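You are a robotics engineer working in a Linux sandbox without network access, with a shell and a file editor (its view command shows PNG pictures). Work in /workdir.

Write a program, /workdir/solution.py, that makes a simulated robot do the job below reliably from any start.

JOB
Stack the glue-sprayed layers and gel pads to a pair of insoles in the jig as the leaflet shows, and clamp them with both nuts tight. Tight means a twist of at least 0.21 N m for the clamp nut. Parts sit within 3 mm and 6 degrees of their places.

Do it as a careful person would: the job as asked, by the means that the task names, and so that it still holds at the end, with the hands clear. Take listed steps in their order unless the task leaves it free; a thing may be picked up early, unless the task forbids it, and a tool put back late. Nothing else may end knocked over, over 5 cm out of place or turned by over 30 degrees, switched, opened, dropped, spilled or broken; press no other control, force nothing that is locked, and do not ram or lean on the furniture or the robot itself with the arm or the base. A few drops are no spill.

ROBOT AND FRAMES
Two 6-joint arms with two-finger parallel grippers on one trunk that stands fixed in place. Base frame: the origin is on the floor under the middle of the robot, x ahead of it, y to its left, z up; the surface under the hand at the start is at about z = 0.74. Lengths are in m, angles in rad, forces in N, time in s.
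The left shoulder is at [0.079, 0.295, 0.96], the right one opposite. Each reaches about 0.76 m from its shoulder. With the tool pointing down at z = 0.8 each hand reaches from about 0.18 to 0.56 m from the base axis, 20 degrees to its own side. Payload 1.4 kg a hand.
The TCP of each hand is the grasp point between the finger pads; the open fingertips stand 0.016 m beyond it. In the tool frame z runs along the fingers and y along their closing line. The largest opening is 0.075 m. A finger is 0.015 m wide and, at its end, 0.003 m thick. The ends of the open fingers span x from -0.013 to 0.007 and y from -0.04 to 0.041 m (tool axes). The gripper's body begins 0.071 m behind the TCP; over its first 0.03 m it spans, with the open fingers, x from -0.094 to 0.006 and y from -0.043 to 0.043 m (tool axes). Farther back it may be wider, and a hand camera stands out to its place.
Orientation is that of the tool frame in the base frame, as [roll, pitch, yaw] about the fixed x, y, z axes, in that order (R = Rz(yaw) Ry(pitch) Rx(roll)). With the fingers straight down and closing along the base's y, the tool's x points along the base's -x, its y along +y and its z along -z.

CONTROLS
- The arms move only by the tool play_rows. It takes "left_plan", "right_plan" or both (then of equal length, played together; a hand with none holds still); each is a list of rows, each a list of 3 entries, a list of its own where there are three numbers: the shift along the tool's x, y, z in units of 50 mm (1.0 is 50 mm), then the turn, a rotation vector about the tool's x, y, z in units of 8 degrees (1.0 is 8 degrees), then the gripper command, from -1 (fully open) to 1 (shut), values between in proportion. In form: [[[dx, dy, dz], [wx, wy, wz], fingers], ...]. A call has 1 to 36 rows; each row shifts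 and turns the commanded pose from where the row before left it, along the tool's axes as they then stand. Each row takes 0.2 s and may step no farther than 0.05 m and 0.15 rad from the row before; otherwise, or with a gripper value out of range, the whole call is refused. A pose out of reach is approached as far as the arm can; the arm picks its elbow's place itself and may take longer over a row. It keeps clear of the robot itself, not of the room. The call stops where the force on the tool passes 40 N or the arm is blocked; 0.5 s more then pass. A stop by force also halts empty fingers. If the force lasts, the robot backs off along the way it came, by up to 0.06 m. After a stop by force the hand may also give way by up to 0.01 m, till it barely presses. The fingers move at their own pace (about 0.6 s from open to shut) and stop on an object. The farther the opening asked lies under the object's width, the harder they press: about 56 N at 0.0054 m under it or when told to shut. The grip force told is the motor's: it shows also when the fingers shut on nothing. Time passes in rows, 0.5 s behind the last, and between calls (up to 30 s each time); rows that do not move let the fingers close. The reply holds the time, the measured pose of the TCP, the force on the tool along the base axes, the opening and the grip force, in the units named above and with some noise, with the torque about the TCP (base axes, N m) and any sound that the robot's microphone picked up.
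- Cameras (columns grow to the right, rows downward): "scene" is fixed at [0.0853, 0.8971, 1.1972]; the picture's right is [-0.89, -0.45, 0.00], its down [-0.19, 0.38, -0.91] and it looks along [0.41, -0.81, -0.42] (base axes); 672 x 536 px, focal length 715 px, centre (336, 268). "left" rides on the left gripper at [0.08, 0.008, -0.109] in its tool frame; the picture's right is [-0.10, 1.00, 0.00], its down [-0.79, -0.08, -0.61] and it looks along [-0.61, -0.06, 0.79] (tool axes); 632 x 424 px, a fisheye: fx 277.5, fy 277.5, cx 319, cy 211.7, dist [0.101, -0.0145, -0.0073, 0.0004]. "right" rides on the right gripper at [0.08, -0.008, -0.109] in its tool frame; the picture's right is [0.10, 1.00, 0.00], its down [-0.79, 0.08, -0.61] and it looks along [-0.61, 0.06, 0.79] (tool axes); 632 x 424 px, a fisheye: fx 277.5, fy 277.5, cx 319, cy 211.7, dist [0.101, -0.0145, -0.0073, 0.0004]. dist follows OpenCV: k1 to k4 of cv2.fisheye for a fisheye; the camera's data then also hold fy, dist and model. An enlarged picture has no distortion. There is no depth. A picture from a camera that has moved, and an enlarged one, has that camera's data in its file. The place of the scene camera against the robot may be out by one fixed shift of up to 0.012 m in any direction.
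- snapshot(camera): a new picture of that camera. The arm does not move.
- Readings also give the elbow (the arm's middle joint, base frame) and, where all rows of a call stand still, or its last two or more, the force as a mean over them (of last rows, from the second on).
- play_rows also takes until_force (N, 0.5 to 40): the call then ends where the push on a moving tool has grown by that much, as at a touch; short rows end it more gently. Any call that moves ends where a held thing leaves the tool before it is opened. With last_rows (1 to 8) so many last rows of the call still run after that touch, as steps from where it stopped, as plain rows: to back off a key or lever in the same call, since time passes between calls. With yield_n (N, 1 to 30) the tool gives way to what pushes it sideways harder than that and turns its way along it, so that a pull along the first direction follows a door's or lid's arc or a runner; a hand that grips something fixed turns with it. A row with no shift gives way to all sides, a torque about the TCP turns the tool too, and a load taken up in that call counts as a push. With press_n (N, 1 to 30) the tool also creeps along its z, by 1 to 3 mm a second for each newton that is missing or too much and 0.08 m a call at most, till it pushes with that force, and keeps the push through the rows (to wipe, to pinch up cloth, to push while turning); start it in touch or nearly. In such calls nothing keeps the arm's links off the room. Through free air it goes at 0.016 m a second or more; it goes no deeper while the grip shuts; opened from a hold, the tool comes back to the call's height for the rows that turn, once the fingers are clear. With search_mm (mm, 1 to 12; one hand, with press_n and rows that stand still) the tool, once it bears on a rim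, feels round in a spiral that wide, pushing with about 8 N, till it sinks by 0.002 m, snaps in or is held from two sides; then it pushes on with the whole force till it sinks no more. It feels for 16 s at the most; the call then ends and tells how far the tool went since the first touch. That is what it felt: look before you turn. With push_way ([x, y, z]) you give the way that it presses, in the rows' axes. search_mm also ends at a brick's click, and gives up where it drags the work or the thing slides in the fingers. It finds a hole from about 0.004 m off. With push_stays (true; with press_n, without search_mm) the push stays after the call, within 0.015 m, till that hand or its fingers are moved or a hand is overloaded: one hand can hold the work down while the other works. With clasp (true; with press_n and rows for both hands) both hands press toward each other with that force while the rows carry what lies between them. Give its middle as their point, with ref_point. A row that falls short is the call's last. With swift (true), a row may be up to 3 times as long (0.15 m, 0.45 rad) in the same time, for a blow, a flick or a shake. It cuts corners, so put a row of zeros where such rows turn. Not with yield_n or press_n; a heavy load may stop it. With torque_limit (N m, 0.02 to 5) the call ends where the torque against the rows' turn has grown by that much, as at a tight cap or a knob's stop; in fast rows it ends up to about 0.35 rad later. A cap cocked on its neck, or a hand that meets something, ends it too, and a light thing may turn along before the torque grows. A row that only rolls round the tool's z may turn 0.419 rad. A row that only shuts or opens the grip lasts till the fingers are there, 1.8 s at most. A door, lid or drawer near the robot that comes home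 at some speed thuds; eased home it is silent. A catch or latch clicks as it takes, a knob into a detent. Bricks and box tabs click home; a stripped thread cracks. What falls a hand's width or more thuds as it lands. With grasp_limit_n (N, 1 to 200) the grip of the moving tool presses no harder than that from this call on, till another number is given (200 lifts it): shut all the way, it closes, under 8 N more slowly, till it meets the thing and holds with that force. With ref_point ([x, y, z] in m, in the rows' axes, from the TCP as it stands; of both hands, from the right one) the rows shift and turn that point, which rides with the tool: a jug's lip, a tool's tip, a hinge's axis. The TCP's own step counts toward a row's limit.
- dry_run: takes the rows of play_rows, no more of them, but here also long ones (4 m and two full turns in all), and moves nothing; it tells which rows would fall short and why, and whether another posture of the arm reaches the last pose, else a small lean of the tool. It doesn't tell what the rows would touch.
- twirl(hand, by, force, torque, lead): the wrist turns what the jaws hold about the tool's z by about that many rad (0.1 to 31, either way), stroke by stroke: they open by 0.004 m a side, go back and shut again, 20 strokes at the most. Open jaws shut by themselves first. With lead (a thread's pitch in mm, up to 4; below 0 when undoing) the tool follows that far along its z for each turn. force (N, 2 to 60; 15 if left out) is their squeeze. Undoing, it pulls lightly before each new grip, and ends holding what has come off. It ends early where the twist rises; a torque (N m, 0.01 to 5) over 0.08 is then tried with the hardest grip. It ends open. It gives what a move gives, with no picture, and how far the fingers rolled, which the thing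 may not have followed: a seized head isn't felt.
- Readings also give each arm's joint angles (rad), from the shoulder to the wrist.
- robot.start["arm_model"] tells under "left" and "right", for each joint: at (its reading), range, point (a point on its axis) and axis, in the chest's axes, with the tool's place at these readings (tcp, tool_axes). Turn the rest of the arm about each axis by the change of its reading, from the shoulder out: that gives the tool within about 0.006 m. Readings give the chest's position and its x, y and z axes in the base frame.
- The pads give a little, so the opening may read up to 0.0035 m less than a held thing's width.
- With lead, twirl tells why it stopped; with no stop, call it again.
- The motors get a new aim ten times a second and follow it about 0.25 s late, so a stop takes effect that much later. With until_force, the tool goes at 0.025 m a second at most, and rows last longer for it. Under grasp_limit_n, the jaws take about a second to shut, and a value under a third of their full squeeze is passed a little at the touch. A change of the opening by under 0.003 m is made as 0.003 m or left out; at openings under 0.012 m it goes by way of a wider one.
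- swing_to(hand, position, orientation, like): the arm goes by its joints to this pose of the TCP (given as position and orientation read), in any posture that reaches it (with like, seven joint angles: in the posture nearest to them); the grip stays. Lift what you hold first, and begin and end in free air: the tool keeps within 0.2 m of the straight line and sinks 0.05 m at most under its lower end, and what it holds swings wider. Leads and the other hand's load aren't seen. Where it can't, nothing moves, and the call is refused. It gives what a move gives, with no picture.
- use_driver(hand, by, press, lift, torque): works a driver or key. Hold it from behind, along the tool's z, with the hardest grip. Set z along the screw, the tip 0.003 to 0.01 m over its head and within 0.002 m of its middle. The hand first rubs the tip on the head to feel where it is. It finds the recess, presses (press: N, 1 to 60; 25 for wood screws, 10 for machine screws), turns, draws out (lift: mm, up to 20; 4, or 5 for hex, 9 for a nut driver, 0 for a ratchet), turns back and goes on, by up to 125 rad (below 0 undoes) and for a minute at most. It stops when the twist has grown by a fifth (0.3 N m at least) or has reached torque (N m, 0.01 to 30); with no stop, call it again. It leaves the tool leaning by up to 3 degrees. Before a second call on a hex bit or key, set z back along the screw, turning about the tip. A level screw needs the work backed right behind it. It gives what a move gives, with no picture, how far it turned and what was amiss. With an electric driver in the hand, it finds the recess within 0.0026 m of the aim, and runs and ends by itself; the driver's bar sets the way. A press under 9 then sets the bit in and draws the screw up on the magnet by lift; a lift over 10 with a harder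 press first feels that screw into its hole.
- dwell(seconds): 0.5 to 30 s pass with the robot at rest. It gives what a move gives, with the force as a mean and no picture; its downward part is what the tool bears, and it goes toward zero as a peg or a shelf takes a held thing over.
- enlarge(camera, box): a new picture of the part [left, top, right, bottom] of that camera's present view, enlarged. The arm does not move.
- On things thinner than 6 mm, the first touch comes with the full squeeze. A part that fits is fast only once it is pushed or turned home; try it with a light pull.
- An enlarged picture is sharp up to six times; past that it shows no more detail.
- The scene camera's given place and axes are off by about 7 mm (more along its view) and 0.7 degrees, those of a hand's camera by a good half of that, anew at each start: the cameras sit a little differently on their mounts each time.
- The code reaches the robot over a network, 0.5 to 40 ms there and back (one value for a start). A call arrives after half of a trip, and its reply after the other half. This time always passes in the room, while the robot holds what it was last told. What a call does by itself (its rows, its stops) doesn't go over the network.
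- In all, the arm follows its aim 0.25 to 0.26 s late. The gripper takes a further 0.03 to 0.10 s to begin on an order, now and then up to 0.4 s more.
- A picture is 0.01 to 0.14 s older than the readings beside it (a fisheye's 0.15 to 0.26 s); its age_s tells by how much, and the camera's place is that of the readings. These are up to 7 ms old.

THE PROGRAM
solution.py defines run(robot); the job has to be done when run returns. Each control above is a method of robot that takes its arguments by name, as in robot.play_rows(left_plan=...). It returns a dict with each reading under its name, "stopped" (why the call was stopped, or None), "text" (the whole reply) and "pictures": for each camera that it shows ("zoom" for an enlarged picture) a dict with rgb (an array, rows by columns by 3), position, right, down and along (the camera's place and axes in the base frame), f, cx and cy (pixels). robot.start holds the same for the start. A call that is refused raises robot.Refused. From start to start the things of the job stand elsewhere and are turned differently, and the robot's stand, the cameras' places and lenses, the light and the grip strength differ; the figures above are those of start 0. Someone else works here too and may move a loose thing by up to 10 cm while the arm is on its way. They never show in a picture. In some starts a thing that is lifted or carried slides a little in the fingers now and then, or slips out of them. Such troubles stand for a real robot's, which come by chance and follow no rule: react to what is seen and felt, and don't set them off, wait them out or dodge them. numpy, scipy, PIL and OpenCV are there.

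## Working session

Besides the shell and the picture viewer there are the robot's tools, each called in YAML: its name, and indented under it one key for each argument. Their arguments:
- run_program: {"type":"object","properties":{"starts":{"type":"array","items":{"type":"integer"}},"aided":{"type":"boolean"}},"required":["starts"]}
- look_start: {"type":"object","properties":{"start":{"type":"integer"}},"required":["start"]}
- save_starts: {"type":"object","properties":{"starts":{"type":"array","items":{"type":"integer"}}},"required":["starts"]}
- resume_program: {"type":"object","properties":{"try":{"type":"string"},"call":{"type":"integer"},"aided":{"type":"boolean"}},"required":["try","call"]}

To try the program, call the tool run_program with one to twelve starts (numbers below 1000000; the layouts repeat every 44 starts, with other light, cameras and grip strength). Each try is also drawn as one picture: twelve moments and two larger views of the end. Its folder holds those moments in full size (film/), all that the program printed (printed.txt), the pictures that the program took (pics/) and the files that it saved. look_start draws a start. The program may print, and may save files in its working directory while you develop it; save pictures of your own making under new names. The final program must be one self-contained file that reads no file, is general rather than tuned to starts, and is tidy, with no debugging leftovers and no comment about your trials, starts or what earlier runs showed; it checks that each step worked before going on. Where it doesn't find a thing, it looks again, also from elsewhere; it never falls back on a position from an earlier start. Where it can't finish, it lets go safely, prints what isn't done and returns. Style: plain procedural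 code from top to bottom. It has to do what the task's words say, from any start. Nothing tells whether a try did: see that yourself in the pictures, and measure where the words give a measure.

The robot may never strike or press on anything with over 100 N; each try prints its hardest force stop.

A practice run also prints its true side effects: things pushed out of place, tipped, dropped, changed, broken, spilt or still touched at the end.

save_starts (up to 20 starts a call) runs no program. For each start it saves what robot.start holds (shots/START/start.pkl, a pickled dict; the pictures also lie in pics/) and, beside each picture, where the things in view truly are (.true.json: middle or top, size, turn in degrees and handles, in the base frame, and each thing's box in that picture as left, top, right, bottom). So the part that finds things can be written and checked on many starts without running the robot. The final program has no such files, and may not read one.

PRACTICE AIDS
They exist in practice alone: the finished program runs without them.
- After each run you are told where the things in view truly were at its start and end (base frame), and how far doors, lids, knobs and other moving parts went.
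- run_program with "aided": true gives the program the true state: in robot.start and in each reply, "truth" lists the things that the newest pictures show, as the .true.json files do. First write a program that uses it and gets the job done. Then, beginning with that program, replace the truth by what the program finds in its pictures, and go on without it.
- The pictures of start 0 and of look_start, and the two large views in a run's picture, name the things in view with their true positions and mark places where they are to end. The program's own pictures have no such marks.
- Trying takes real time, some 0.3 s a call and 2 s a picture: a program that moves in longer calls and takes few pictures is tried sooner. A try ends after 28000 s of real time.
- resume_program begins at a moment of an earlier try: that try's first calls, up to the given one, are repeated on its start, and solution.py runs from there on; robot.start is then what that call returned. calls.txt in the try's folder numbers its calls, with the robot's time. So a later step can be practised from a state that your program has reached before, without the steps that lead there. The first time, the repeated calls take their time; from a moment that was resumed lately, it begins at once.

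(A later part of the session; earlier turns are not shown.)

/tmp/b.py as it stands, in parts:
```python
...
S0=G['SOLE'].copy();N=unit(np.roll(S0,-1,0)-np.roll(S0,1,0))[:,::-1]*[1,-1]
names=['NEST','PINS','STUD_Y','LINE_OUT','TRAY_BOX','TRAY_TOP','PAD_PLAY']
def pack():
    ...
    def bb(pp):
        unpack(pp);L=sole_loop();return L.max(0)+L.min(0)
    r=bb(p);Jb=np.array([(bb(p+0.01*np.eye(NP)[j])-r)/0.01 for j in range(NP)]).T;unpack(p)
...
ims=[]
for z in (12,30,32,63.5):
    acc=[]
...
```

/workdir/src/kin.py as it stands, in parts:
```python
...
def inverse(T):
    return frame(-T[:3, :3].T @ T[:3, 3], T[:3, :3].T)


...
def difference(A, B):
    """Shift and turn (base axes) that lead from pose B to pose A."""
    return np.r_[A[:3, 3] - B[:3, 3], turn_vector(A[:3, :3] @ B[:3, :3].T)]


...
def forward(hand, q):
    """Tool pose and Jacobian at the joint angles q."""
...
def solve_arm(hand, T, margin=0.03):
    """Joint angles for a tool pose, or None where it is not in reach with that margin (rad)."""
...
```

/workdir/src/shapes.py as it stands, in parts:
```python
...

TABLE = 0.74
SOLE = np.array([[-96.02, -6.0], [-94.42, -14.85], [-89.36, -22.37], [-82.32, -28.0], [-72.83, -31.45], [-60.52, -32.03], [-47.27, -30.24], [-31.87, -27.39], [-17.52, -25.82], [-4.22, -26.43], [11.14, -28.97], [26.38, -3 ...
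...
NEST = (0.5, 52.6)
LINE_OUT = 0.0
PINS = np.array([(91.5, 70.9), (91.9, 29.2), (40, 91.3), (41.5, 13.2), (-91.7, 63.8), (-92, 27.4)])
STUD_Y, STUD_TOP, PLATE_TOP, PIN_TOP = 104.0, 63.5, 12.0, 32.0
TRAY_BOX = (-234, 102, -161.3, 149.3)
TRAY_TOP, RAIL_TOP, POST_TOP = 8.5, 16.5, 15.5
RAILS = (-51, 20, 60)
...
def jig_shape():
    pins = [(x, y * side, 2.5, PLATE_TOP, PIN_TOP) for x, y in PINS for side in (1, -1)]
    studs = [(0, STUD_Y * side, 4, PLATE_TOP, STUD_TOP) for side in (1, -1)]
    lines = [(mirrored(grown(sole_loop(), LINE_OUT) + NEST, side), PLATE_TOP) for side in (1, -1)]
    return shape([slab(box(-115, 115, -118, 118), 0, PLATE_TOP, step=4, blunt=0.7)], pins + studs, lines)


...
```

View /workdir/pics/a.png

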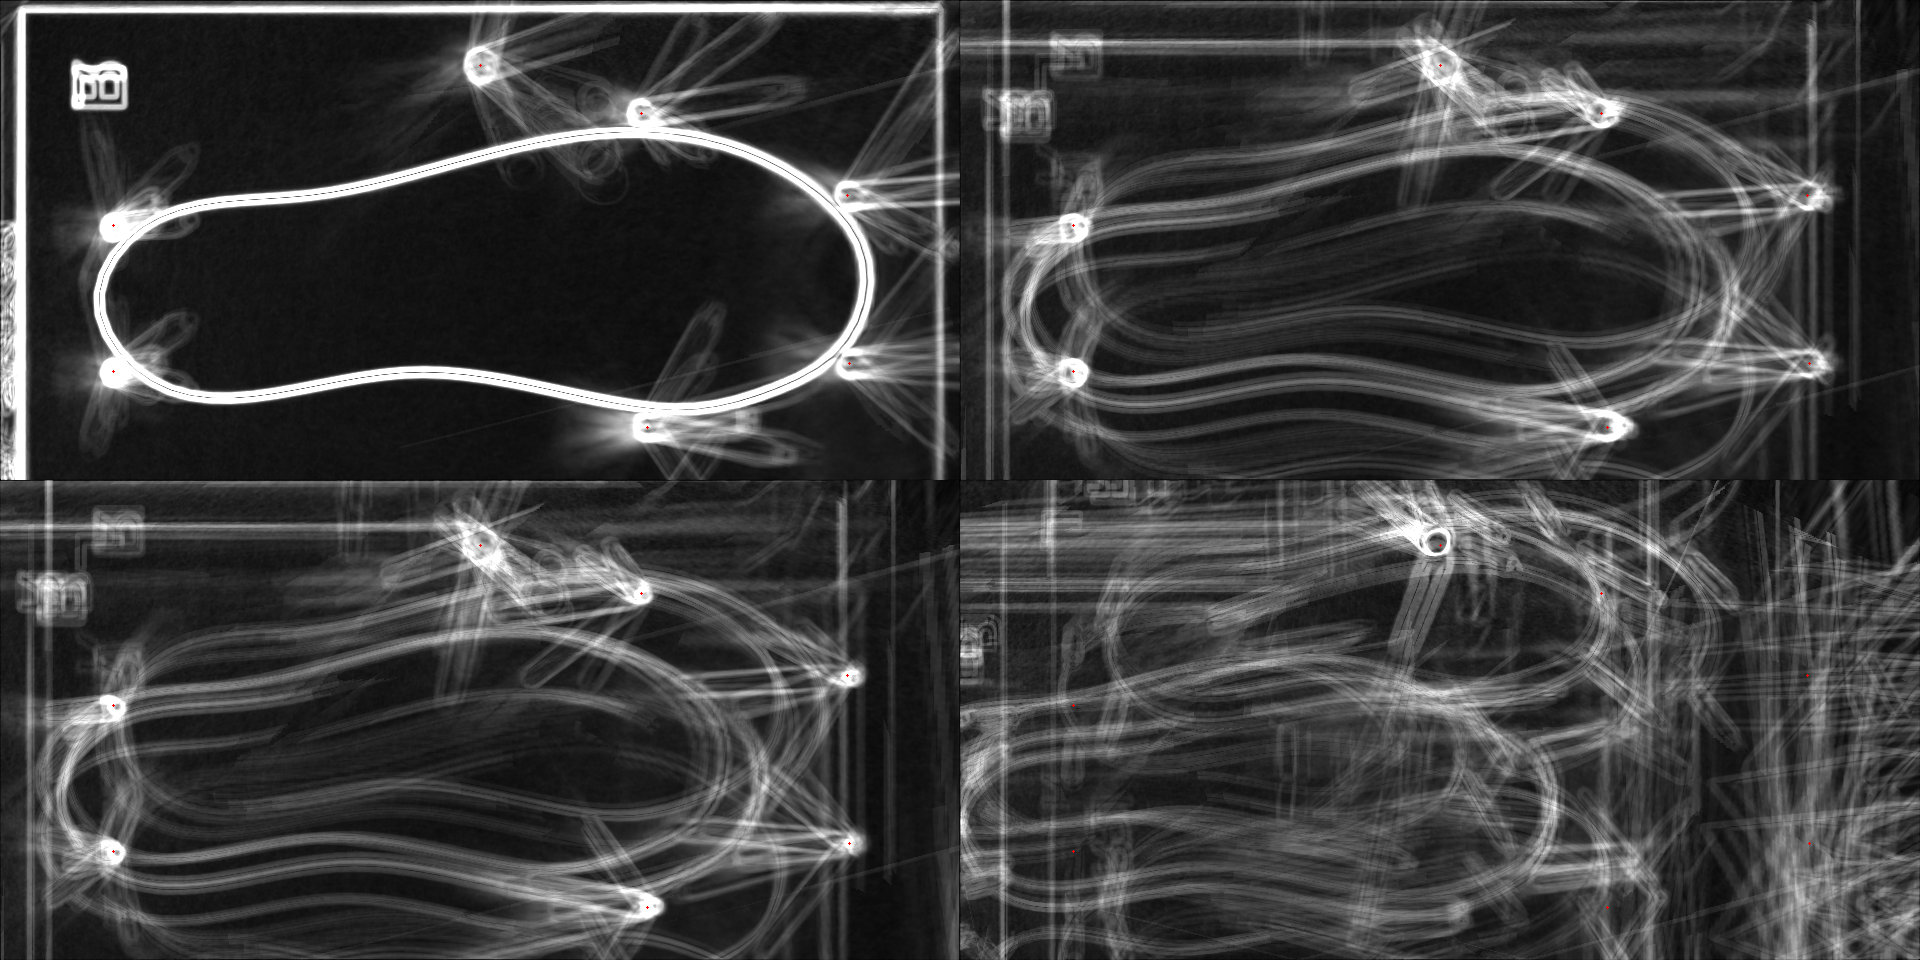

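```bash
cd /workdir; sed -i 's/^TABLE = 0.74/TABLE = 0.7395/; s/104.0, 63.5, 12.0, 32.0/104.0, 64.0, 14.0, 34.0/; s/8.5, 16.5, 15.5/9.0, 17.0, 16.0/' src/shapes.py
python3 - <<'E'
s=open('/tmp/b.py').read()
s=s.replace("return L.max(0)+L.min(0)","return np.r_[L.max(0)+L.min(0),np.ptp(L[:,0])-192]").replace("1e5*Jb","1e8*Jb").replace("(12,30,32,63.5)","(14,31,34,64)")
open('/tmp/b.py','w').write(s)
E
python3 /tmp/b.py
cat > /tmp/c.py <<'E'
import sys;sys.path.insert(0,'/workdir')
from dev import *
np.set_printoptions(precision=1)
for st in (4,):
  V=pickle.load(open(f'/tmp/views{st}.pkl','rb'))
  for o in V:
    tool=forward(o['h'],o['q'])[0];X=inverse(tool)@o['T0']
    true=o['pose']@inverse(X)
    d=difference(true,tool)
    if o['tag'][0]=='play':
        print(o['tag'][1:],np.round((o['q']-V[2]['q'])*1000),(solve_arm(o['h'],true,0)-o['q'])*1000)
E
python3 /tmp/c.py
```

```text
5 87191 0.9583557936025507 0.1399791583797247
3 86388 0.9736190211603464 0.1268903791144701
3 86389 0.9737235064649434 0.12565572280342072
3 86381 0.9735242703835334 0.12558361719323768
lens [-0.117 -0.129 -0.108  0.     0.    -0.   ] dz [0.197 0.356 0.258 0.126 0.138]
[[-95.95, -6.0], [-94.55, -14.9], [-89.46, -22.46], [-82.39, -28.13], [-72.85, -31.58], [-60.51, -32.16], [-47.25, -30.35], [-31.86, -27.49], [-17.52, -25.92], [-4.23, -26.53], [11.12, -29.06], [26.36, -32.28], [41.91, -34.86], [54.09, -34.91], [66.06, -32.35], [79.68, -26.93], [87.79, -21.42], [93.08, -14.5], [95.64, -6.13], [95.59, 2.88], [91.45, 12.17], [84.54, 19.27], [74.58, 26.08], [63.5, 30.98], [50.51, 34.17], [37.17, 35.19], [23.84, 34.25], [8.43, 31.43], [-7.8, 27.31], [-23.95, 23.06], [-40.36, 19.78], [-54.81, 18.49], [-70.35, 16.93], [-81.08, 13.61], [-89.33, 7.71], [-93.88, 1.52]]
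[-96.    -35.191] [96.    35.191]
NEST [ 0.687 52.313]
PINS [[ 91.591  70.958]
 [ 91.965  29.144]
 [ 40.131  91.487]
 [ 41.722  13.342]
 [-91.417  63.562]
 [-91.56   27.268]]
STUD_Y 103.49844514754005
LINE_OUT -0.5427935165751028
TRAY_BOX [-233.773  101.926 -160.318  150.009]
TRAY_TOP 8.433016780137152
PAD_PLAY 0.41299793808627544
CUT_OUTS {'heel': array([-66.537,  -7.363]), 'arch': array([-14.44 ,  -0.153]), 'ball': array([35.691,  0.562]), 'toe': array([72.822, -1.5  ])}
THICK {'board': np.float64(3.000000000055836), 'foam': np.float64(4.9999999831259965), 'cover': np.float64(2.9999999645609194), 'block': np.float64(14.00000063047937), 'heel': np.float64(4.999999633072486), 'arch': np.float64(4.999999633072486), 'ball': np.float64(4.999999633072486), 'toe': np.float64(4.999999633072486)}
board [0.47 0.71 0.01] foam [ 0.28  0.95 -0.  ] cover [0.26 1.18 0.01] block [-0.04  0.54  0.02] heel [-0.13  1.13 -0.07] arch [-0.25  1.16 -0.03] ball [-0.26  1.08 -0.18] toe [-0.12  1.02 -0.2 ] 
board [ 0.46  0.45 -0.03] foam [ 0.47  0.67 -0.02] cover [ 0.56  0.91 -0.02] block [-0.    0.39 -0.09] heel [ 0.2   0.92 -0.08] arch [0.   0.98 0.02] ball [-0.04  0.89 -0.12] toe [ 0.11  0.84 -0.13] 
board [ 0.47  0.48 -0.06] foam [ 0.41  0.7  -0.07] cover [ 0.54  0.89 -0.06] block [ 0.04  0.5  -0.05] heel [0.18 1.   0.1 ] arch [ 0.08  1.09 -0.15] ball [0.01 1.06 0.14] toe [0.08 0.92 0.17] 
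board [ 0.52  0.19 -0.07] foam [ 0.63  0.43 -0.06] cover [ 0.73  0.64 -0.04] block [ 0.07  0.25 -0.15] heel [ 0.41  0.73 -0.14] arch [0.25 0.82 0.  ] ball [ 0.18  0.76 -0.08] toe [ 0.3   0.68 -0.08] 
pin gap [np.float64(3.8181071441139705), np.float64(3.727523859645411), np.float64(4.007165262693437), np.float64(4.177128233738507), np.float64(4.480851073762227), np.float64(3.8163503023611858)]
(0, 1) [45. -3.  5. -1. -0. -4.] [ 18.   12.8 -23.1  38.9 -54.7  15.1]
(0, 0.5) [28. -1.  3.  0. -0. -0.] [ 23.3  12.1 -21.3  36.9 -54.7  14.9]
(0, 0) [0. 0. 0. 0. 0. 0.] [ 24.1  12.  -21.4  37.8 -55.1  13.7]
(0, -0.5) [-22.   1.  -2.   0.  -1.   1.] [ 24.   10.9 -19.2  37.4 -54.1  14.4]
(0, -1) [-49.   1.  -3.   0.  -2.   1.] [ 24.7  12.8 -23.5  41.5 -54.1  13.7]
(0, -0.5) [-33.   1.  -3.   1.  -1.   1.] [ 19.1  13.4 -23.5  41.7 -54.3  13.6]
(0, 0) [-4.  1. -2. -1. -0. -0.] [ 18.3  11.5 -21.2  38.6 -54.6  14.5]
(0, 0.5) [20.  1. -1. -1. -0. -0.] [ 18.3  11.9 -20.8  36.7 -55.   14.2]
(1, 1) [ 5. 78. -1.  1. -2. -0.] [ 24.2  14.  -25.7  39.1 -53.5  14.3]
(1, 0.5) [ 3. 76. -3.  2. -0.  1.] [ 24.   15.1 -24.   37.3 -54.3  14.2]
(1, 0) [ 3. 41. -5.  1. -0.  1.] [ 24.1  16.1 -24.5  39.  -54.7  14. ]
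(1, -0.5) [ 3. 13. -6.  2. -0.  1.] [ 24.8  16.5 -24.   39.  -55.9  13.1]
(1, -1) [  3. -27.  -7.   0.  -0.   1.] [ 23.5   9.1 -11.2  31.  -54.5  15.3]
(1, -0.5) [  2. -25.  -6.  -1.  -0.   1.] [ 23.4   6.6 -10.3  31.5 -54.3  15.1]
(1, 0) [ 2. -6. -6. -2.  0.  1.] [ 24.1   9.2 -17.2  36.5 -55.   14. ]
(1, 0.5) [ 2. 33. -6.  0. -0.  1.] [ 23.7  13.1 -24.   39.1 -54.5  14.3]
(2, 1) [ 1. 32. 55.  1. -0.  1.] [ 24.5  21.  -34.3  46.  -55.5  13.6]
(2, 0.5) [ 1. 31. 35.  0. -1.  1.] [ 24.   15.7 -25.1  37.6 -54.8  14.2]
(2, 0) [ 1. 29. -3. -3.  1.  1.] [ 24.4  13.7 -21.   36.5 -55.3  13.6]
(2, -0.5) [  1.  29. -29.  -3.   0.   1.] [ 24.1  12.1 -17.9  35.  -55.3  14. ]
(2, -1) [  1.  28. -78.  -5.   0.   0.] [ 22.9   9.3 -12.7  31.  -54.1  15. ]
(2, -0.5) [  1.  29. -61.  -3.  -0.   1.] [ 23.3   8.4 -12.1  30.4 -54.5  14.2]
(2, 0) [  0.  29. -21.   0.  -0.   1.] [ 23.1  13.8 -22.1  37.1 -55.2  14.9]
(2, 0.5) [-0. 29. 23.  3. -0.  1.] [ 23.3  14.  -22.7  37.  -54.8  14.5]
(3, 1) [-0. 29.  2. 90. -1.  1.] [ 25.   29.6 -48.2  54.  -57.1  12.5]
(3, 0.5) [-0. 29. -3. 64. -0.  1.] [ 24.4  28.3 -45.4  55.4 -57.4  13.1]
(3, 0) [-0. 28. -6. 18.  0.  1.] [ 23.7  15.9 -25.3  41.3 -55.3  14.3]
(3, -0.5) [ -0.  29. -12. -27.   0.   1.] [ 22.5  12.5 -19.1  38.2 -55.   15. ]
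(3, -1) [ -0.  28. -12. -81.   1.   1.] [ 22.6   8.  -10.4  31.8 -54.2  14.9]
(3, -0.5) [ -0.  28. -13. -54.  -0.   1.] [ 22.5  10.  -15.3  32.5 -54.4  14.6]
(3, 0) [ -0.  27. -12.  -8.  -0.   1.] [ 23.   15.5 -24.5  37.8 -55.7  14.4]
(3, 0.5) [  1.  28. -12.  40.  -1.  -0.] [ 22.2  16.  -26.9  38.4 -55.1  14.2]
(4, 1) [ -0.  28. -13.  20.  90.   1.] [ 21.3  11.9 -19.   35.8 -56.3  15.6]
(4, 0.5) [ -1.  28. -13.   6.  64.   2.] [ 22.2  11.6 -17.6  36.  -52.3  15.5]
(4, 0) [ -2.  28. -14.   7.  16.   1.] [ 23.3  14.4 -23.   38.2 -52.6  14.9]
(4, -0.5) [ -0.  27. -13.   5. -38.   1.] [ 22.6  16.5 -28.1  43.7 -53.1  14.2]
(4, -1) [ -2.  27. -14.   6. -80.   1.] [ 24.3  17.3 -28.5  44.7 -53.   13.4]
(4, -0.5) [ -2.  27. -14.   6. -55.   1.] [ 23.2  18.  -29.9  45.3 -56.5  14.3]
(4, 0) [ -0.  27. -15.   6. -12.   1.] [ 22.2  16.2 -25.8  41.5 -57.   14. ]
(4, 0.5) [ -0.  27. -15.   6.  40.   2.] [ 21.4  14.6 -22.3  38.7 -56.7  14.9]
(5, 1) [ -0.  27. -15.   6.  12. 145.] [ 19.7  11.8 -19.3  34.5 -51.1  15.8]
(5, 0.5) [ -0.  27. -15.   7.  12.  94.] [ 20.4  12.3 -20.2  34.8 -52.1  16.7]
(5, 0) [ -0.  27. -16.   7.  12.  19.] [ 21.1  15.1 -24.   38.4 -52.9  16.2]
(5, -0.5) [ -0.  27. -16.   7.  12. -60.] [ 22.7  18.5 -30.1  45.2 -54.1  15.2]
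(5, -1) [  -1.   27.  -16.    7.   11. -135.] [ 23.3  21.2 -34.3  48.6 -54.3  15.5]
(5, -0.5) [ -1.  27. -17.   8.  12. -81.] [ 23.3  17.3 -28.1  43.8 -53.9  13. ]
(5, 0) [ -1.  27. -18.   7.  12.  -6.] [ 22.1  14.9 -24.   39.6 -52.6  13.6]
(5, 0.5) [ -1.  27. -17.   6.  11.  68.] [ 21.2  13.1 -21.6  36.6 -52.3  14.3]
```

```bash
cd /workdir; sed -i 's/^LINE_OUT = 0.0/LINE_OUT = -0.4\nLINE_UP = 0.1/; s/+ NEST, side), PLATE_TOP)/+ NEST, side), PLATE_TOP + LINE_UP)/' src/shapes.py
sed -i "s/'LINE_OUT',/'LINE_OUT','LINE_UP',/; s/-192\]/-191.6]/" /tmp/b.py; python3 /tmp/b.py | tee /tmp/ba.txt
```

```text
5 87154 0.9559515340661358 0.13658032193827088
3 86699 0.9711876722914913 0.12280881921766368
3 86746 0.971088004057824 0.1216761604553499
3 86749 0.9711696964806511 0.12180974749082601
lens [-0.12  -0.127 -0.078  0.     0.     0.   ] dz [0.832 0.963 0.86  0.758 0.71 ]
[[-95.75, -6.01], [-94.35, -14.82], [-89.33, -22.34], [-82.32, -28.01], [-72.84, -31.49], [-60.52, -32.11], [-47.26, -30.32], [-31.86, -27.45], [-17.52, -25.88], [-4.23, -26.48], [11.13, -29.01], [26.37, -32.23], [41.92, -34.8], [54.08, -34.83], [66.03, -32.26], [79.62, -26.82], [87.69, -21.31], [92.92, -14.42], [95.44, -6.1], [95.4, 2.84], [91.32, 12.08], [84.45, 19.16], [74.53, 25.97], [63.47, 30.89], [50.5, 34.09], [37.17, 35.12], [23.85, 34.18], [8.45, 31.37], [-7.78, 27.25], [-23.94, 23.0], [-40.35, 19.73], [-54.8, 18.44], [-70.33, 16.86], [-81.02, 13.5], [-89.22, 7.59], [-93.7, 1.43]]
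[-95.8  -35.12] [95.8  35.12]
NEST [ 0.223 52.151]
PINS [[ 91.009  70.792]
 [ 91.369  29.074]
 [ 39.595  91.247]
 [ 41.179  13.313]
 [-91.544  63.344]
 [-91.698  27.16 ]]
STUD_Y 103.11234431203032
LINE_OUT -0.5766924732713582
LINE_UP 0.7895724697219704
TRAY_BOX [-233.529  101.464 -160.321  149.214]
TRAY_TOP 9.00708239868313
PAD_PLAY 0.3851101020131642
CUT_OUTS {'heel': array([-66.373,  -7.355]), 'arch': array([-14.383,  -0.151]), 'ball': array([35.637,  0.56 ]), 'toe': array([72.681, -1.499])}
THICK {'board': np.float64(2.999999976166345), 'foam': np.float64(4.999999940400594), 'cover': np.float64(2.9999999569764095), 'block': np.float64(14.00000033035905), 'heel': np.float64(4.99999946782167), 'arch': np.float64(4.99999946782167), 'ball': np.float64(4.99999946782167), 'toe': np.float64(4.99999946782167)}
board [0.16 0.42 0.02] foam [-0.02  0.45 -0.  ] cover [-0.04  0.48 -0.01] block [0.   0.14 0.02] heel [-0.13  0.42 -0.08] arch [-0.17  0.42 -0.01] ball [-0.16  0.41 -0.14] toe [-0.12  0.39 -0.18] 
board [ 0.11  0.09 -0.03] foam [ 0.15  0.11 -0.02] cover [ 0.25  0.15 -0.04] block [ 0.   -0.08 -0.09] heel [ 0.16  0.14 -0.08] arch [0.05 0.19 0.02] ball [ 0.03  0.15 -0.13] toe [ 0.07  0.12 -0.13] 
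board [ 0.24  0.17 -0.02] foam [ 0.14  0.19 -0.03] cover [ 0.21  0.19 -0.03] block [ 0.14 -0.03 -0.02] heel [0.11 0.18 0.16] arch [ 0.11  0.21 -0.09] ball [0.08 0.22 0.19] toe [0.05 0.17 0.22] 
board [ 0.16 -0.19 -0.07] foam [ 0.28 -0.15 -0.06] cover [ 0.38 -0.13 -0.05] block [ 0.07 -0.24 -0.15] heel [ 0.35 -0.06 -0.12] arch [0.27 0.02 0.  ] ball [ 0.21 -0.   -0.05] toe [ 0.24 -0.05 -0.08] 
pin gap [np.float64(3.882634998422199), np.float64(3.720368027029939), np.float64(4.0012767804782525), np.float64(4.111736263945206), np.float64(4.376453489196811), np.float64(3.722271715074173)]
```

```bash
cd /workdir && ls -la . src runs && wc -l src/* && cat src/kin.py src/cam.py src/shapes.py
```

```text
.:
total 52
drwxr-xr-x  7 agent agent 4096 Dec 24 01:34 .
drwxr-xr-x 22 root  root  4096 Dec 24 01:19 ..
-rw-r--r--  1 agent agent 3367 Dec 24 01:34 ba.py
-rw-r--r--  1 agent agent 1400 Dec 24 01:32 dev.py
-rw-r--r--  1 agent agent  646 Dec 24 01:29 k0.py
-rw-r--r--  1 agent agent  513 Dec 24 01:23 mont.py
drwxr-xr-x  2 agent agent 4096 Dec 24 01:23 pics
drwxr-xr-x  8 agent agent 4096 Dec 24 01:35 runs
drwxr-xr-x 36 agent agent 4096 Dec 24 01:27 shots
-rw-r--r--  1 agent agent 6556 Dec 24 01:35 solution.py
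drwxr-xr-x  2 agent agent 4096 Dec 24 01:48 src
drwxr-xr-x  3 agent agent 4096 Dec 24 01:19 start0

runs:
total 32
drwxr-xr-x 8 agent agent 4096 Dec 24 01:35 .
drwxr-xr-x 7 agent agent 4096 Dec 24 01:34 ..
drwxr-xr-x 3 agent agent 4096 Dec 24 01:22 002_start1
drwxr-xr-x 4 agent agent 4096 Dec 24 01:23 003_start0
drwxr-xr-x 4 agent agent 4096 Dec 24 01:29 005_start3
drwxr-xr-x 4 agent agent 4096 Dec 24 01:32 006_start4
drwxr-xr-x 4 agent agent 4096 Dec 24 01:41 007_start10
drwxr-xr-x 4 agent agent 4096 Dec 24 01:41 007_start4

src:
total 44
drwxr-xr-x 2 agent agent  4096 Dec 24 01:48 .
drwxr-xr-x 7 agent agent  4096 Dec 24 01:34 ..
-rw-r--r-- 1 agent agent  1834 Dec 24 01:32 cam.py
-rw-r--r-- 1 agent agent 10876 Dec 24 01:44 edges.py
-rw-r--r-- 1 agent agent  4118 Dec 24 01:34 kin.py
-rw-r--r-- 1 agent agent    21 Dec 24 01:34 order.txt
-rw-r--r-- 1 agent agent  5464 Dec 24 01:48 shapes.py
   40 src/cam.py
  204 src/edges.py
  122 src/kin.py
    1 src/order.txt
  109 src/shapes.py
  476 total
import numpy as np
import cv2
from scipy.interpolate import CubicSpline
from scipy.spatial.transform import Rotation

MM = 0.001
DEG = np.pi / 180
SIDE = {"left": 1, "right": -1}
HANDS = ("left", "right")


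# ---------------------------------------------------------------- frames

def turn(vector):
    return cv2.Rodrigues(np.asarray(vector, float))[0]


def turn_vector(matrix):
    return Rotation.from_matrix(matrix).as_rotvec()


def frame(position=(0, 0, 0), rotation=None):
    T = np.eye(4)
    T[:3, 3] = position
    if rotation is not None:
        T[:3, :3] = rotation
    return T


def flat(x, y, z, yaw=0.0):
    return frame((x, y, z), turn((0, 0, yaw)))


def inverse(T):
    return frame(-T[:3, :3].T @ T[:3, 3], T[:3, :3].T)


def apply(T, points):
    return np.asarray(points) @ T[:3, :3].T + T[:3, 3]


def yaw_of(T):
    return np.arctan2(T[1, 0], T[0, 0])


def wrap(angle):
    return (angle + np.pi) % (2 * np.pi) - np.pi


def unit(v):
    return v / np.maximum(np.linalg.norm(v, axis=-1, keepdims=True), 1e-12)


def raised(T, dz):
    return frame((0, 0, dz)) @ T


def pointing(heading, tilt):
    """Tool axes with a level closing line and the fingers tilted from straight down toward the heading."""
    return turn((0, 0, heading)) @ turn((0, -tilt, 0)) @ np.diag([-1.0, 1.0, -1.0])


def difference(A, B):
    """Shift and turn (base axes) that lead from pose B to pose A."""
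    return np.r_[A[:3, 3] - B[:3, 3], turn_vector(A[:3, :3] @ B[:3, :3].T)]


def displaced(T, step):
    return frame(T[:3, 3] + step[:3], turn(step[3:]) @ T[:3, :3])


# ---------------------------------------------------------------- kinematics

ARM_BASE = {hand: np.array([0.06, 0.3 * SIDE[hand], 0.96]) for hand in HANDS}
LINKS = np.array([[0.02, 0, 0], [0, 0, 0.264], [0.245, 0, 0.06], [0, 0, -0.074], [0, 0, 0], [-0.044, 0, -0.1663]])
AXES = np.eye(3)[[2, 1, 1, 1, 0, 2]]
JOINT_LOW = np.array([-2.5, -1.535, -1.535, -3.106, -1.535, -2.059])
JOINT_HIGH = np.array([2.5, 2.059, 1.483, -0.035, 1.535, 2.059])


def forward(hand, q):
    """Tool pose and Jacobian at the joint angles q."""
    R, p = np.eye(3), ARM_BASE[hand]
    points, axes = [], []
    for axis, angle, link in zip(AXES, q, LINKS):
        points.append(p)
        axes.append(R @ axis)
        R = R @ turn(axis * angle)
        p = p + R @ link
    axes = np.array(axes)
    return frame(p, R * [-1, 1, -1]), np.vstack([np.cross(axes, p - np.array(points)).T, axes.T])


def solve_arm(hand, T, margin=0.03):
    """Joint angles for a tool pose, or None where it is not in reach with that margin (rad)."""
    R = T[:3, :3] * [-1, 1, -1]
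    wrist = T[:3, 3] - R @ LINKS[5] - ARM_BASE[hand]
    azimuth = np.arctan2(wrist[1], wrist[0])
    R = turn((0, 0, -azimuth)) @ R
    pitch, roll, spin = np.arctan2(R[0, 2], R[2, 2]), -np.arcsin(R[1, 2]), np.arctan2(R[1, 0], R[1, 1])
    out = np.hypot(wrist[0], wrist[1]) - LINKS[0, 0] - LINKS[3, 2] * np.sin(pitch)
    up = wrist[2] - LINKS[3, 2] * np.cos(pitch)
    upper, fore = LINKS[1, 2], np.linalg.norm(LINKS[2])
    cosine = (out ** 2 + up ** 2 - upper ** 2 - fore ** 2) / (2 * upper * fore)
    if abs(cosine) > np.cos(0.1 + 5 * margin):
        return None
    bend = np.arccos(cosine)
    shoulder = np.arctan2(out, up) - np.arctan2(fore * np.sin(bend), upper + fore * cosine)
    elbow = bend - np.arctan2(LINKS[2, 0], LINKS[2, 2])
    q = np.array([azimuth, shoulder, elbow, pitch - shoulder - elbow, roll, spin])
    return q if np.all(q > JOINT_LOW + margin) and np.all(q < JOINT_HIGH - margin) else None


def read_joints(reply, hand):
    """Joint angles from a reply, refined with the tool's pose reading."""
    a, s = reply[hand + "_joint angles"], SIDE[hand]
    q = np.array([-s * a[0], a[1], a[3] - np.pi / 2, a[4] - np.pi / 2, s * (a[5] - np.pi / 2), s * a[6]])
    T, J = forward(hand, q)
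    read = frame(reply[hand + "_position"], Rotation.from_euler("xyz", reply[hand + "_orientation"]).as_matrix())
    weight = np.array([5, 5, 5, 1, 1, 1.0])
    A = J * weight[:, None]
    return q + np.linalg.solve(A.T @ A + np.eye(6), A.T @ (difference(read, T) * weight))


# ---------------------------------------------------------------- cameras

def make_view(picture):
    """A picture with its lens and the camera pose that the robot reports."""
    u, _, vt = np.linalg.svd(np.column_stack([picture["right"], picture["down"], picture["along"]]))
    return {"rgb": picture["rgb"], "pose": frame(picture["position"], u @ vt), "f": float(picture["f"]),
            "centre": np.array([picture["cx"], picture["cy"]], float) - 0.5, "dist": picture.get("dist")}


def to_pixels(view, points):
    """Pixels of points given in the camera's frame."""
    if view["dist"] is None:
        return points[..., :2] / np.maximum(points[..., 2:], 1e-3) * view["f"] + view["centre"]
    radius = np.maximum(np.linalg.norm(points[..., :2], axis=-1, keepdims=True), 1e-9)
    angle = np.minimum(np.arctan2(radius, points[..., 2:]), 1.6)
    bent = angle * np.polyval([*view["dist"][::-1], 1], angle ** 2)
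    return points[..., :2] / radius * bent * view["f"] + view["centre"]


def project(view, points):
    return to_pixels(view, apply(inverse(view["pose"]), points))


def rays(view, pixels):
    """Unit directions (base axes) of pixels."""
    xy = (np.asarray(pixels, float) - view["centre"]) / view["f"]
    depth = np.ones_like(xy[..., :1])
    if view["dist"] is not None:
        bent = np.maximum(np.linalg.norm(xy, axis=-1, keepdims=True), 1e-9)
        table = np.linspace(0, 1.5, 600)
        angle = np.interp(bent, table * np.polyval([*view["dist"][::-1], 1], table ** 2), table)
        xy, depth = xy / bent * np.sin(angle), np.cos(angle)
    return unit(np.concatenate([xy, depth], -1)) @ view["pose"][:3, :3].T


def sample(image, pixels):
    pixels = np.asarray(pixels, np.float32)
    return cv2.remap(image, pixels[..., 0], pixels[..., 1], cv2.INTER_LINEAR, borderMode=cv2.BORDER_CONSTANT)


# ---------------------------------------------------------------- shapes of the kit (mm, for the left foot)

TABLE = 0.7395
SOLE = np.array([[-96.02, -6.0], [-94.42, -14.85], [-89.36, -22.37], [-82.32, -28.0], [-72.83, -31.45], [-60.52, -32.03], [-47.27, -30.24], [-31.87, -27.39], [-17.52, -25.82], [-4.22, -26.43], [11.14, -28.97], [26.38, -32.18], [41.92, -34.78], [54.08, -34.85], [66.04, -32.3], [79.65, -26.87], [87.74, -21.36], [92.94, -14.43], [95.72, -6.14], [95.58, 2.88], [91.34, 12.09], [84.47, 19.19], [74.54, 26.0], [63.47, 30.9], [50.5, 34.09], [37.17, 35.12], [23.85, 34.17], [8.45, 31.36], [-7.78, 27.25], [-23.94, 23.0], [-40.36, 19.77], [-54.81, 18.5], [-70.35, 16.94], [-81.06, 13.58], [-89.31, 7.69], [-93.74, 1.45]])
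CUT_OUTS = {"heel": (-66.5, -7.3), "arch": (-14.4, -0.1), "ball": (35.7, 0.5), "toe": (72.7, -1.5)}
PAD_SIZE = {"heel": (28, 28), "arch": (42, 16), "ball": (32, 32), "toe": (20, 20)}
PAD_PLAY = 0.5
PAD_POSTS = {"heel": (-128.3, 119), "arch": (-196.3, 129), "ball": (-201.3, 79), "toe": (-131.3, 72)}
NEST = (0.5, 52.6)
LINE_OUT = -0.4
LINE_UP = 0.1
PINS = np.array([(91.5, 70.9), (91.9, 29.2), (40, 91.3), (41.5, 13.2), (-91.7, 63.8), (-92, 27.4)])
STUD_Y, STUD_TOP, PLATE_TOP, PIN_TOP = 104.0, 64.0, 14.0, 34.0
TRAY_BOX = (-234, 102, -161.3, 149.3)
TRAY_TOP, RAIL_TOP, POST_TOP = 9.0, 17.0, 16.0
RAILS = (-51, 20, 60)
BAR_SIZE = (232, 22, 8)
BAR_HOLE = 10.0
THICK = {"board": 3, "foam": 5, "cover": 3, "block": 14, "heel": 5, "arch": 5, "ball": 5, "toe": 5}


def oval(x, y, length, width):
    angle = np.linspace(0, 2 * np.pi, 48, endpoint=False) + np.pi / 48
    return np.column_stack([x + width / 2 * np.cos(angle) + np.sign(np.cos(angle)) * (length - width) / 2,
                            y + width / 2 * np.sin(angle)])


def box(x0, x1, y0, y1):
    return np.array([(x0, y0), (x1, y0), (x1, y1), (x0, y1)], float)


def mirrored(loop, side):
    return (np.asarray(loop, float) * [1, side])[::side]


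def sole_loop():
    ring = np.vstack([SOLE, SOLE[:1]])
    way = np.r_[0, np.cumsum(np.linalg.norm(np.diff(ring, axis=0), axis=1))]
    return CubicSpline(way, ring, bc_type="periodic")(np.linspace(0, way[-1], 400, endpoint=False))


def grown(loop, by):
    return loop + by * unit(np.roll(loop, -1, 0) - np.roll(loop, 1, 0))[:, ::-1] * [1, -1]


def walk(loop, step):
    """Evenly spaced points (m) of a closed loop (mm) and its directions there."""
    ring = np.vstack([loop, loop[:1]])
    way = np.r_[0, np.cumsum(np.linalg.norm(np.diff(ring, axis=0), axis=1))]
    count = max(int(way[-1] / step), 24)
    at = (np.arange(count) + 0.5) * way[-1] / count
    before, here, after = [np.column_stack([np.interp(at + d, way, ring[:, 0]), np.interp(at + d, way, ring[:, 1]),
                                            0 * at]) for d in (-0.4, 0, 0.4)]
    return here * MM, unit(after - before)


def slab(loop, z0, z1, holes=(), step=3.0, blunt=0.1):
    """An upright prism: points of its rims, and a raster of its footprint for sight lines."""
    rims = [walk(loop, step)] + [walk(hole[::-1], step) for hole in holes]
    corner = loop.min(0) - 2
    filled = np.zeros(((loop.max(0) + 2 - corner) * 4).astype(int)[::-1], np.uint8)
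    for k, ring in enumerate([loop, *holes]):
        cv2.fillPoly(filled, [np.round((ring - corner) * 4).astype(np.int32)], int(k == 0))
    return {"points": np.vstack([r[0] for r in rims]), "along": np.vstack([r[1] for r in rims]),
            "z": (z0 * MM, z1 * MM), "corner": corner * MM, "blunt": blunt * MM,
            "depth": cv2.distanceTransform(filled, cv2.DIST_L2, 5) * MM / 4}


def shape(slabs, rods=(), lines=()):
    """rods: (x, y, radius, z0, z1) of upright pins; lines: (loop, z) of printed outlines."""
    drawn = [(walk(loop, 3.0), z) for loop, z in lines]
    return {"slabs": slabs, "rods": np.reshape(rods, (-1, 5)) * MM,
            "lines": [(points + [0, 0, z * MM], along) for (points, along), z in drawn]}


def part_shape(kind, side):
    if kind in PAD_SIZE:
        return shape([slab(oval(0, 0, *PAD_SIZE[kind]), 0, THICK[kind], step=1.5)])
    holes = [oval(*CUT_OUTS[pad], *np.add(PAD_SIZE[pad], 2 * PAD_PLAY)) for pad in PAD_SIZE] if kind == "foam" else []
    return shape([slab(mirrored(sole_loop(), side), 0, THICK[kind], [mirrored(hole, side) for hole in holes], 2.5)])


def tray_shape(side):
    return shape([slab(mirrored(box(*TRAY_BOX), side), 0, TRAY_TOP, step=8, blunt=1.0)])


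def jig_shape():
    pins = [(x, y * side, 2.5, PLATE_TOP, PIN_TOP) for x, y in PINS for side in (1, -1)]
    studs = [(0, STUD_Y * side, 4, PLATE_TOP, STUD_TOP) for side in (1, -1)]
    lines = [(mirrored(grown(sole_loop(), LINE_OUT) + NEST, side), PLATE_TOP + LINE_UP) for side in (1, -1)]
    return shape([slab(box(-115, 115, -118, 118), 0, PLATE_TOP, step=4, blunt=0.7)], pins + studs, lines)


def bar_shape():
    length, width, height = BAR_SIZE
    holes = [oval(STUD_Y * side, 0, BAR_HOLE, BAR_HOLE) for side in (1, -1)]
    return shape([slab(box(-length / 2, length / 2, -width / 2, width / 2), 0, height, holes, 2.5)])


def tray_place(kind, side):
    """Where a part belongs on its tray, in the tray's frame."""
    if kind in PAD_POSTS:
        x, y = PAD_POSTS[kind]
        return flat(x * MM, y * side * MM, POST_TOP * MM)
    if kind == "block":
        return flat(-162.4 * MM, -55.4 * side * MM, TRAY_TOP * MM, side * np.pi / 2)
    return flat(0, {"board": -0.1, "foam": 0, "cover": 0.1}[kind] * side, RAIL_TOP * MM)
```

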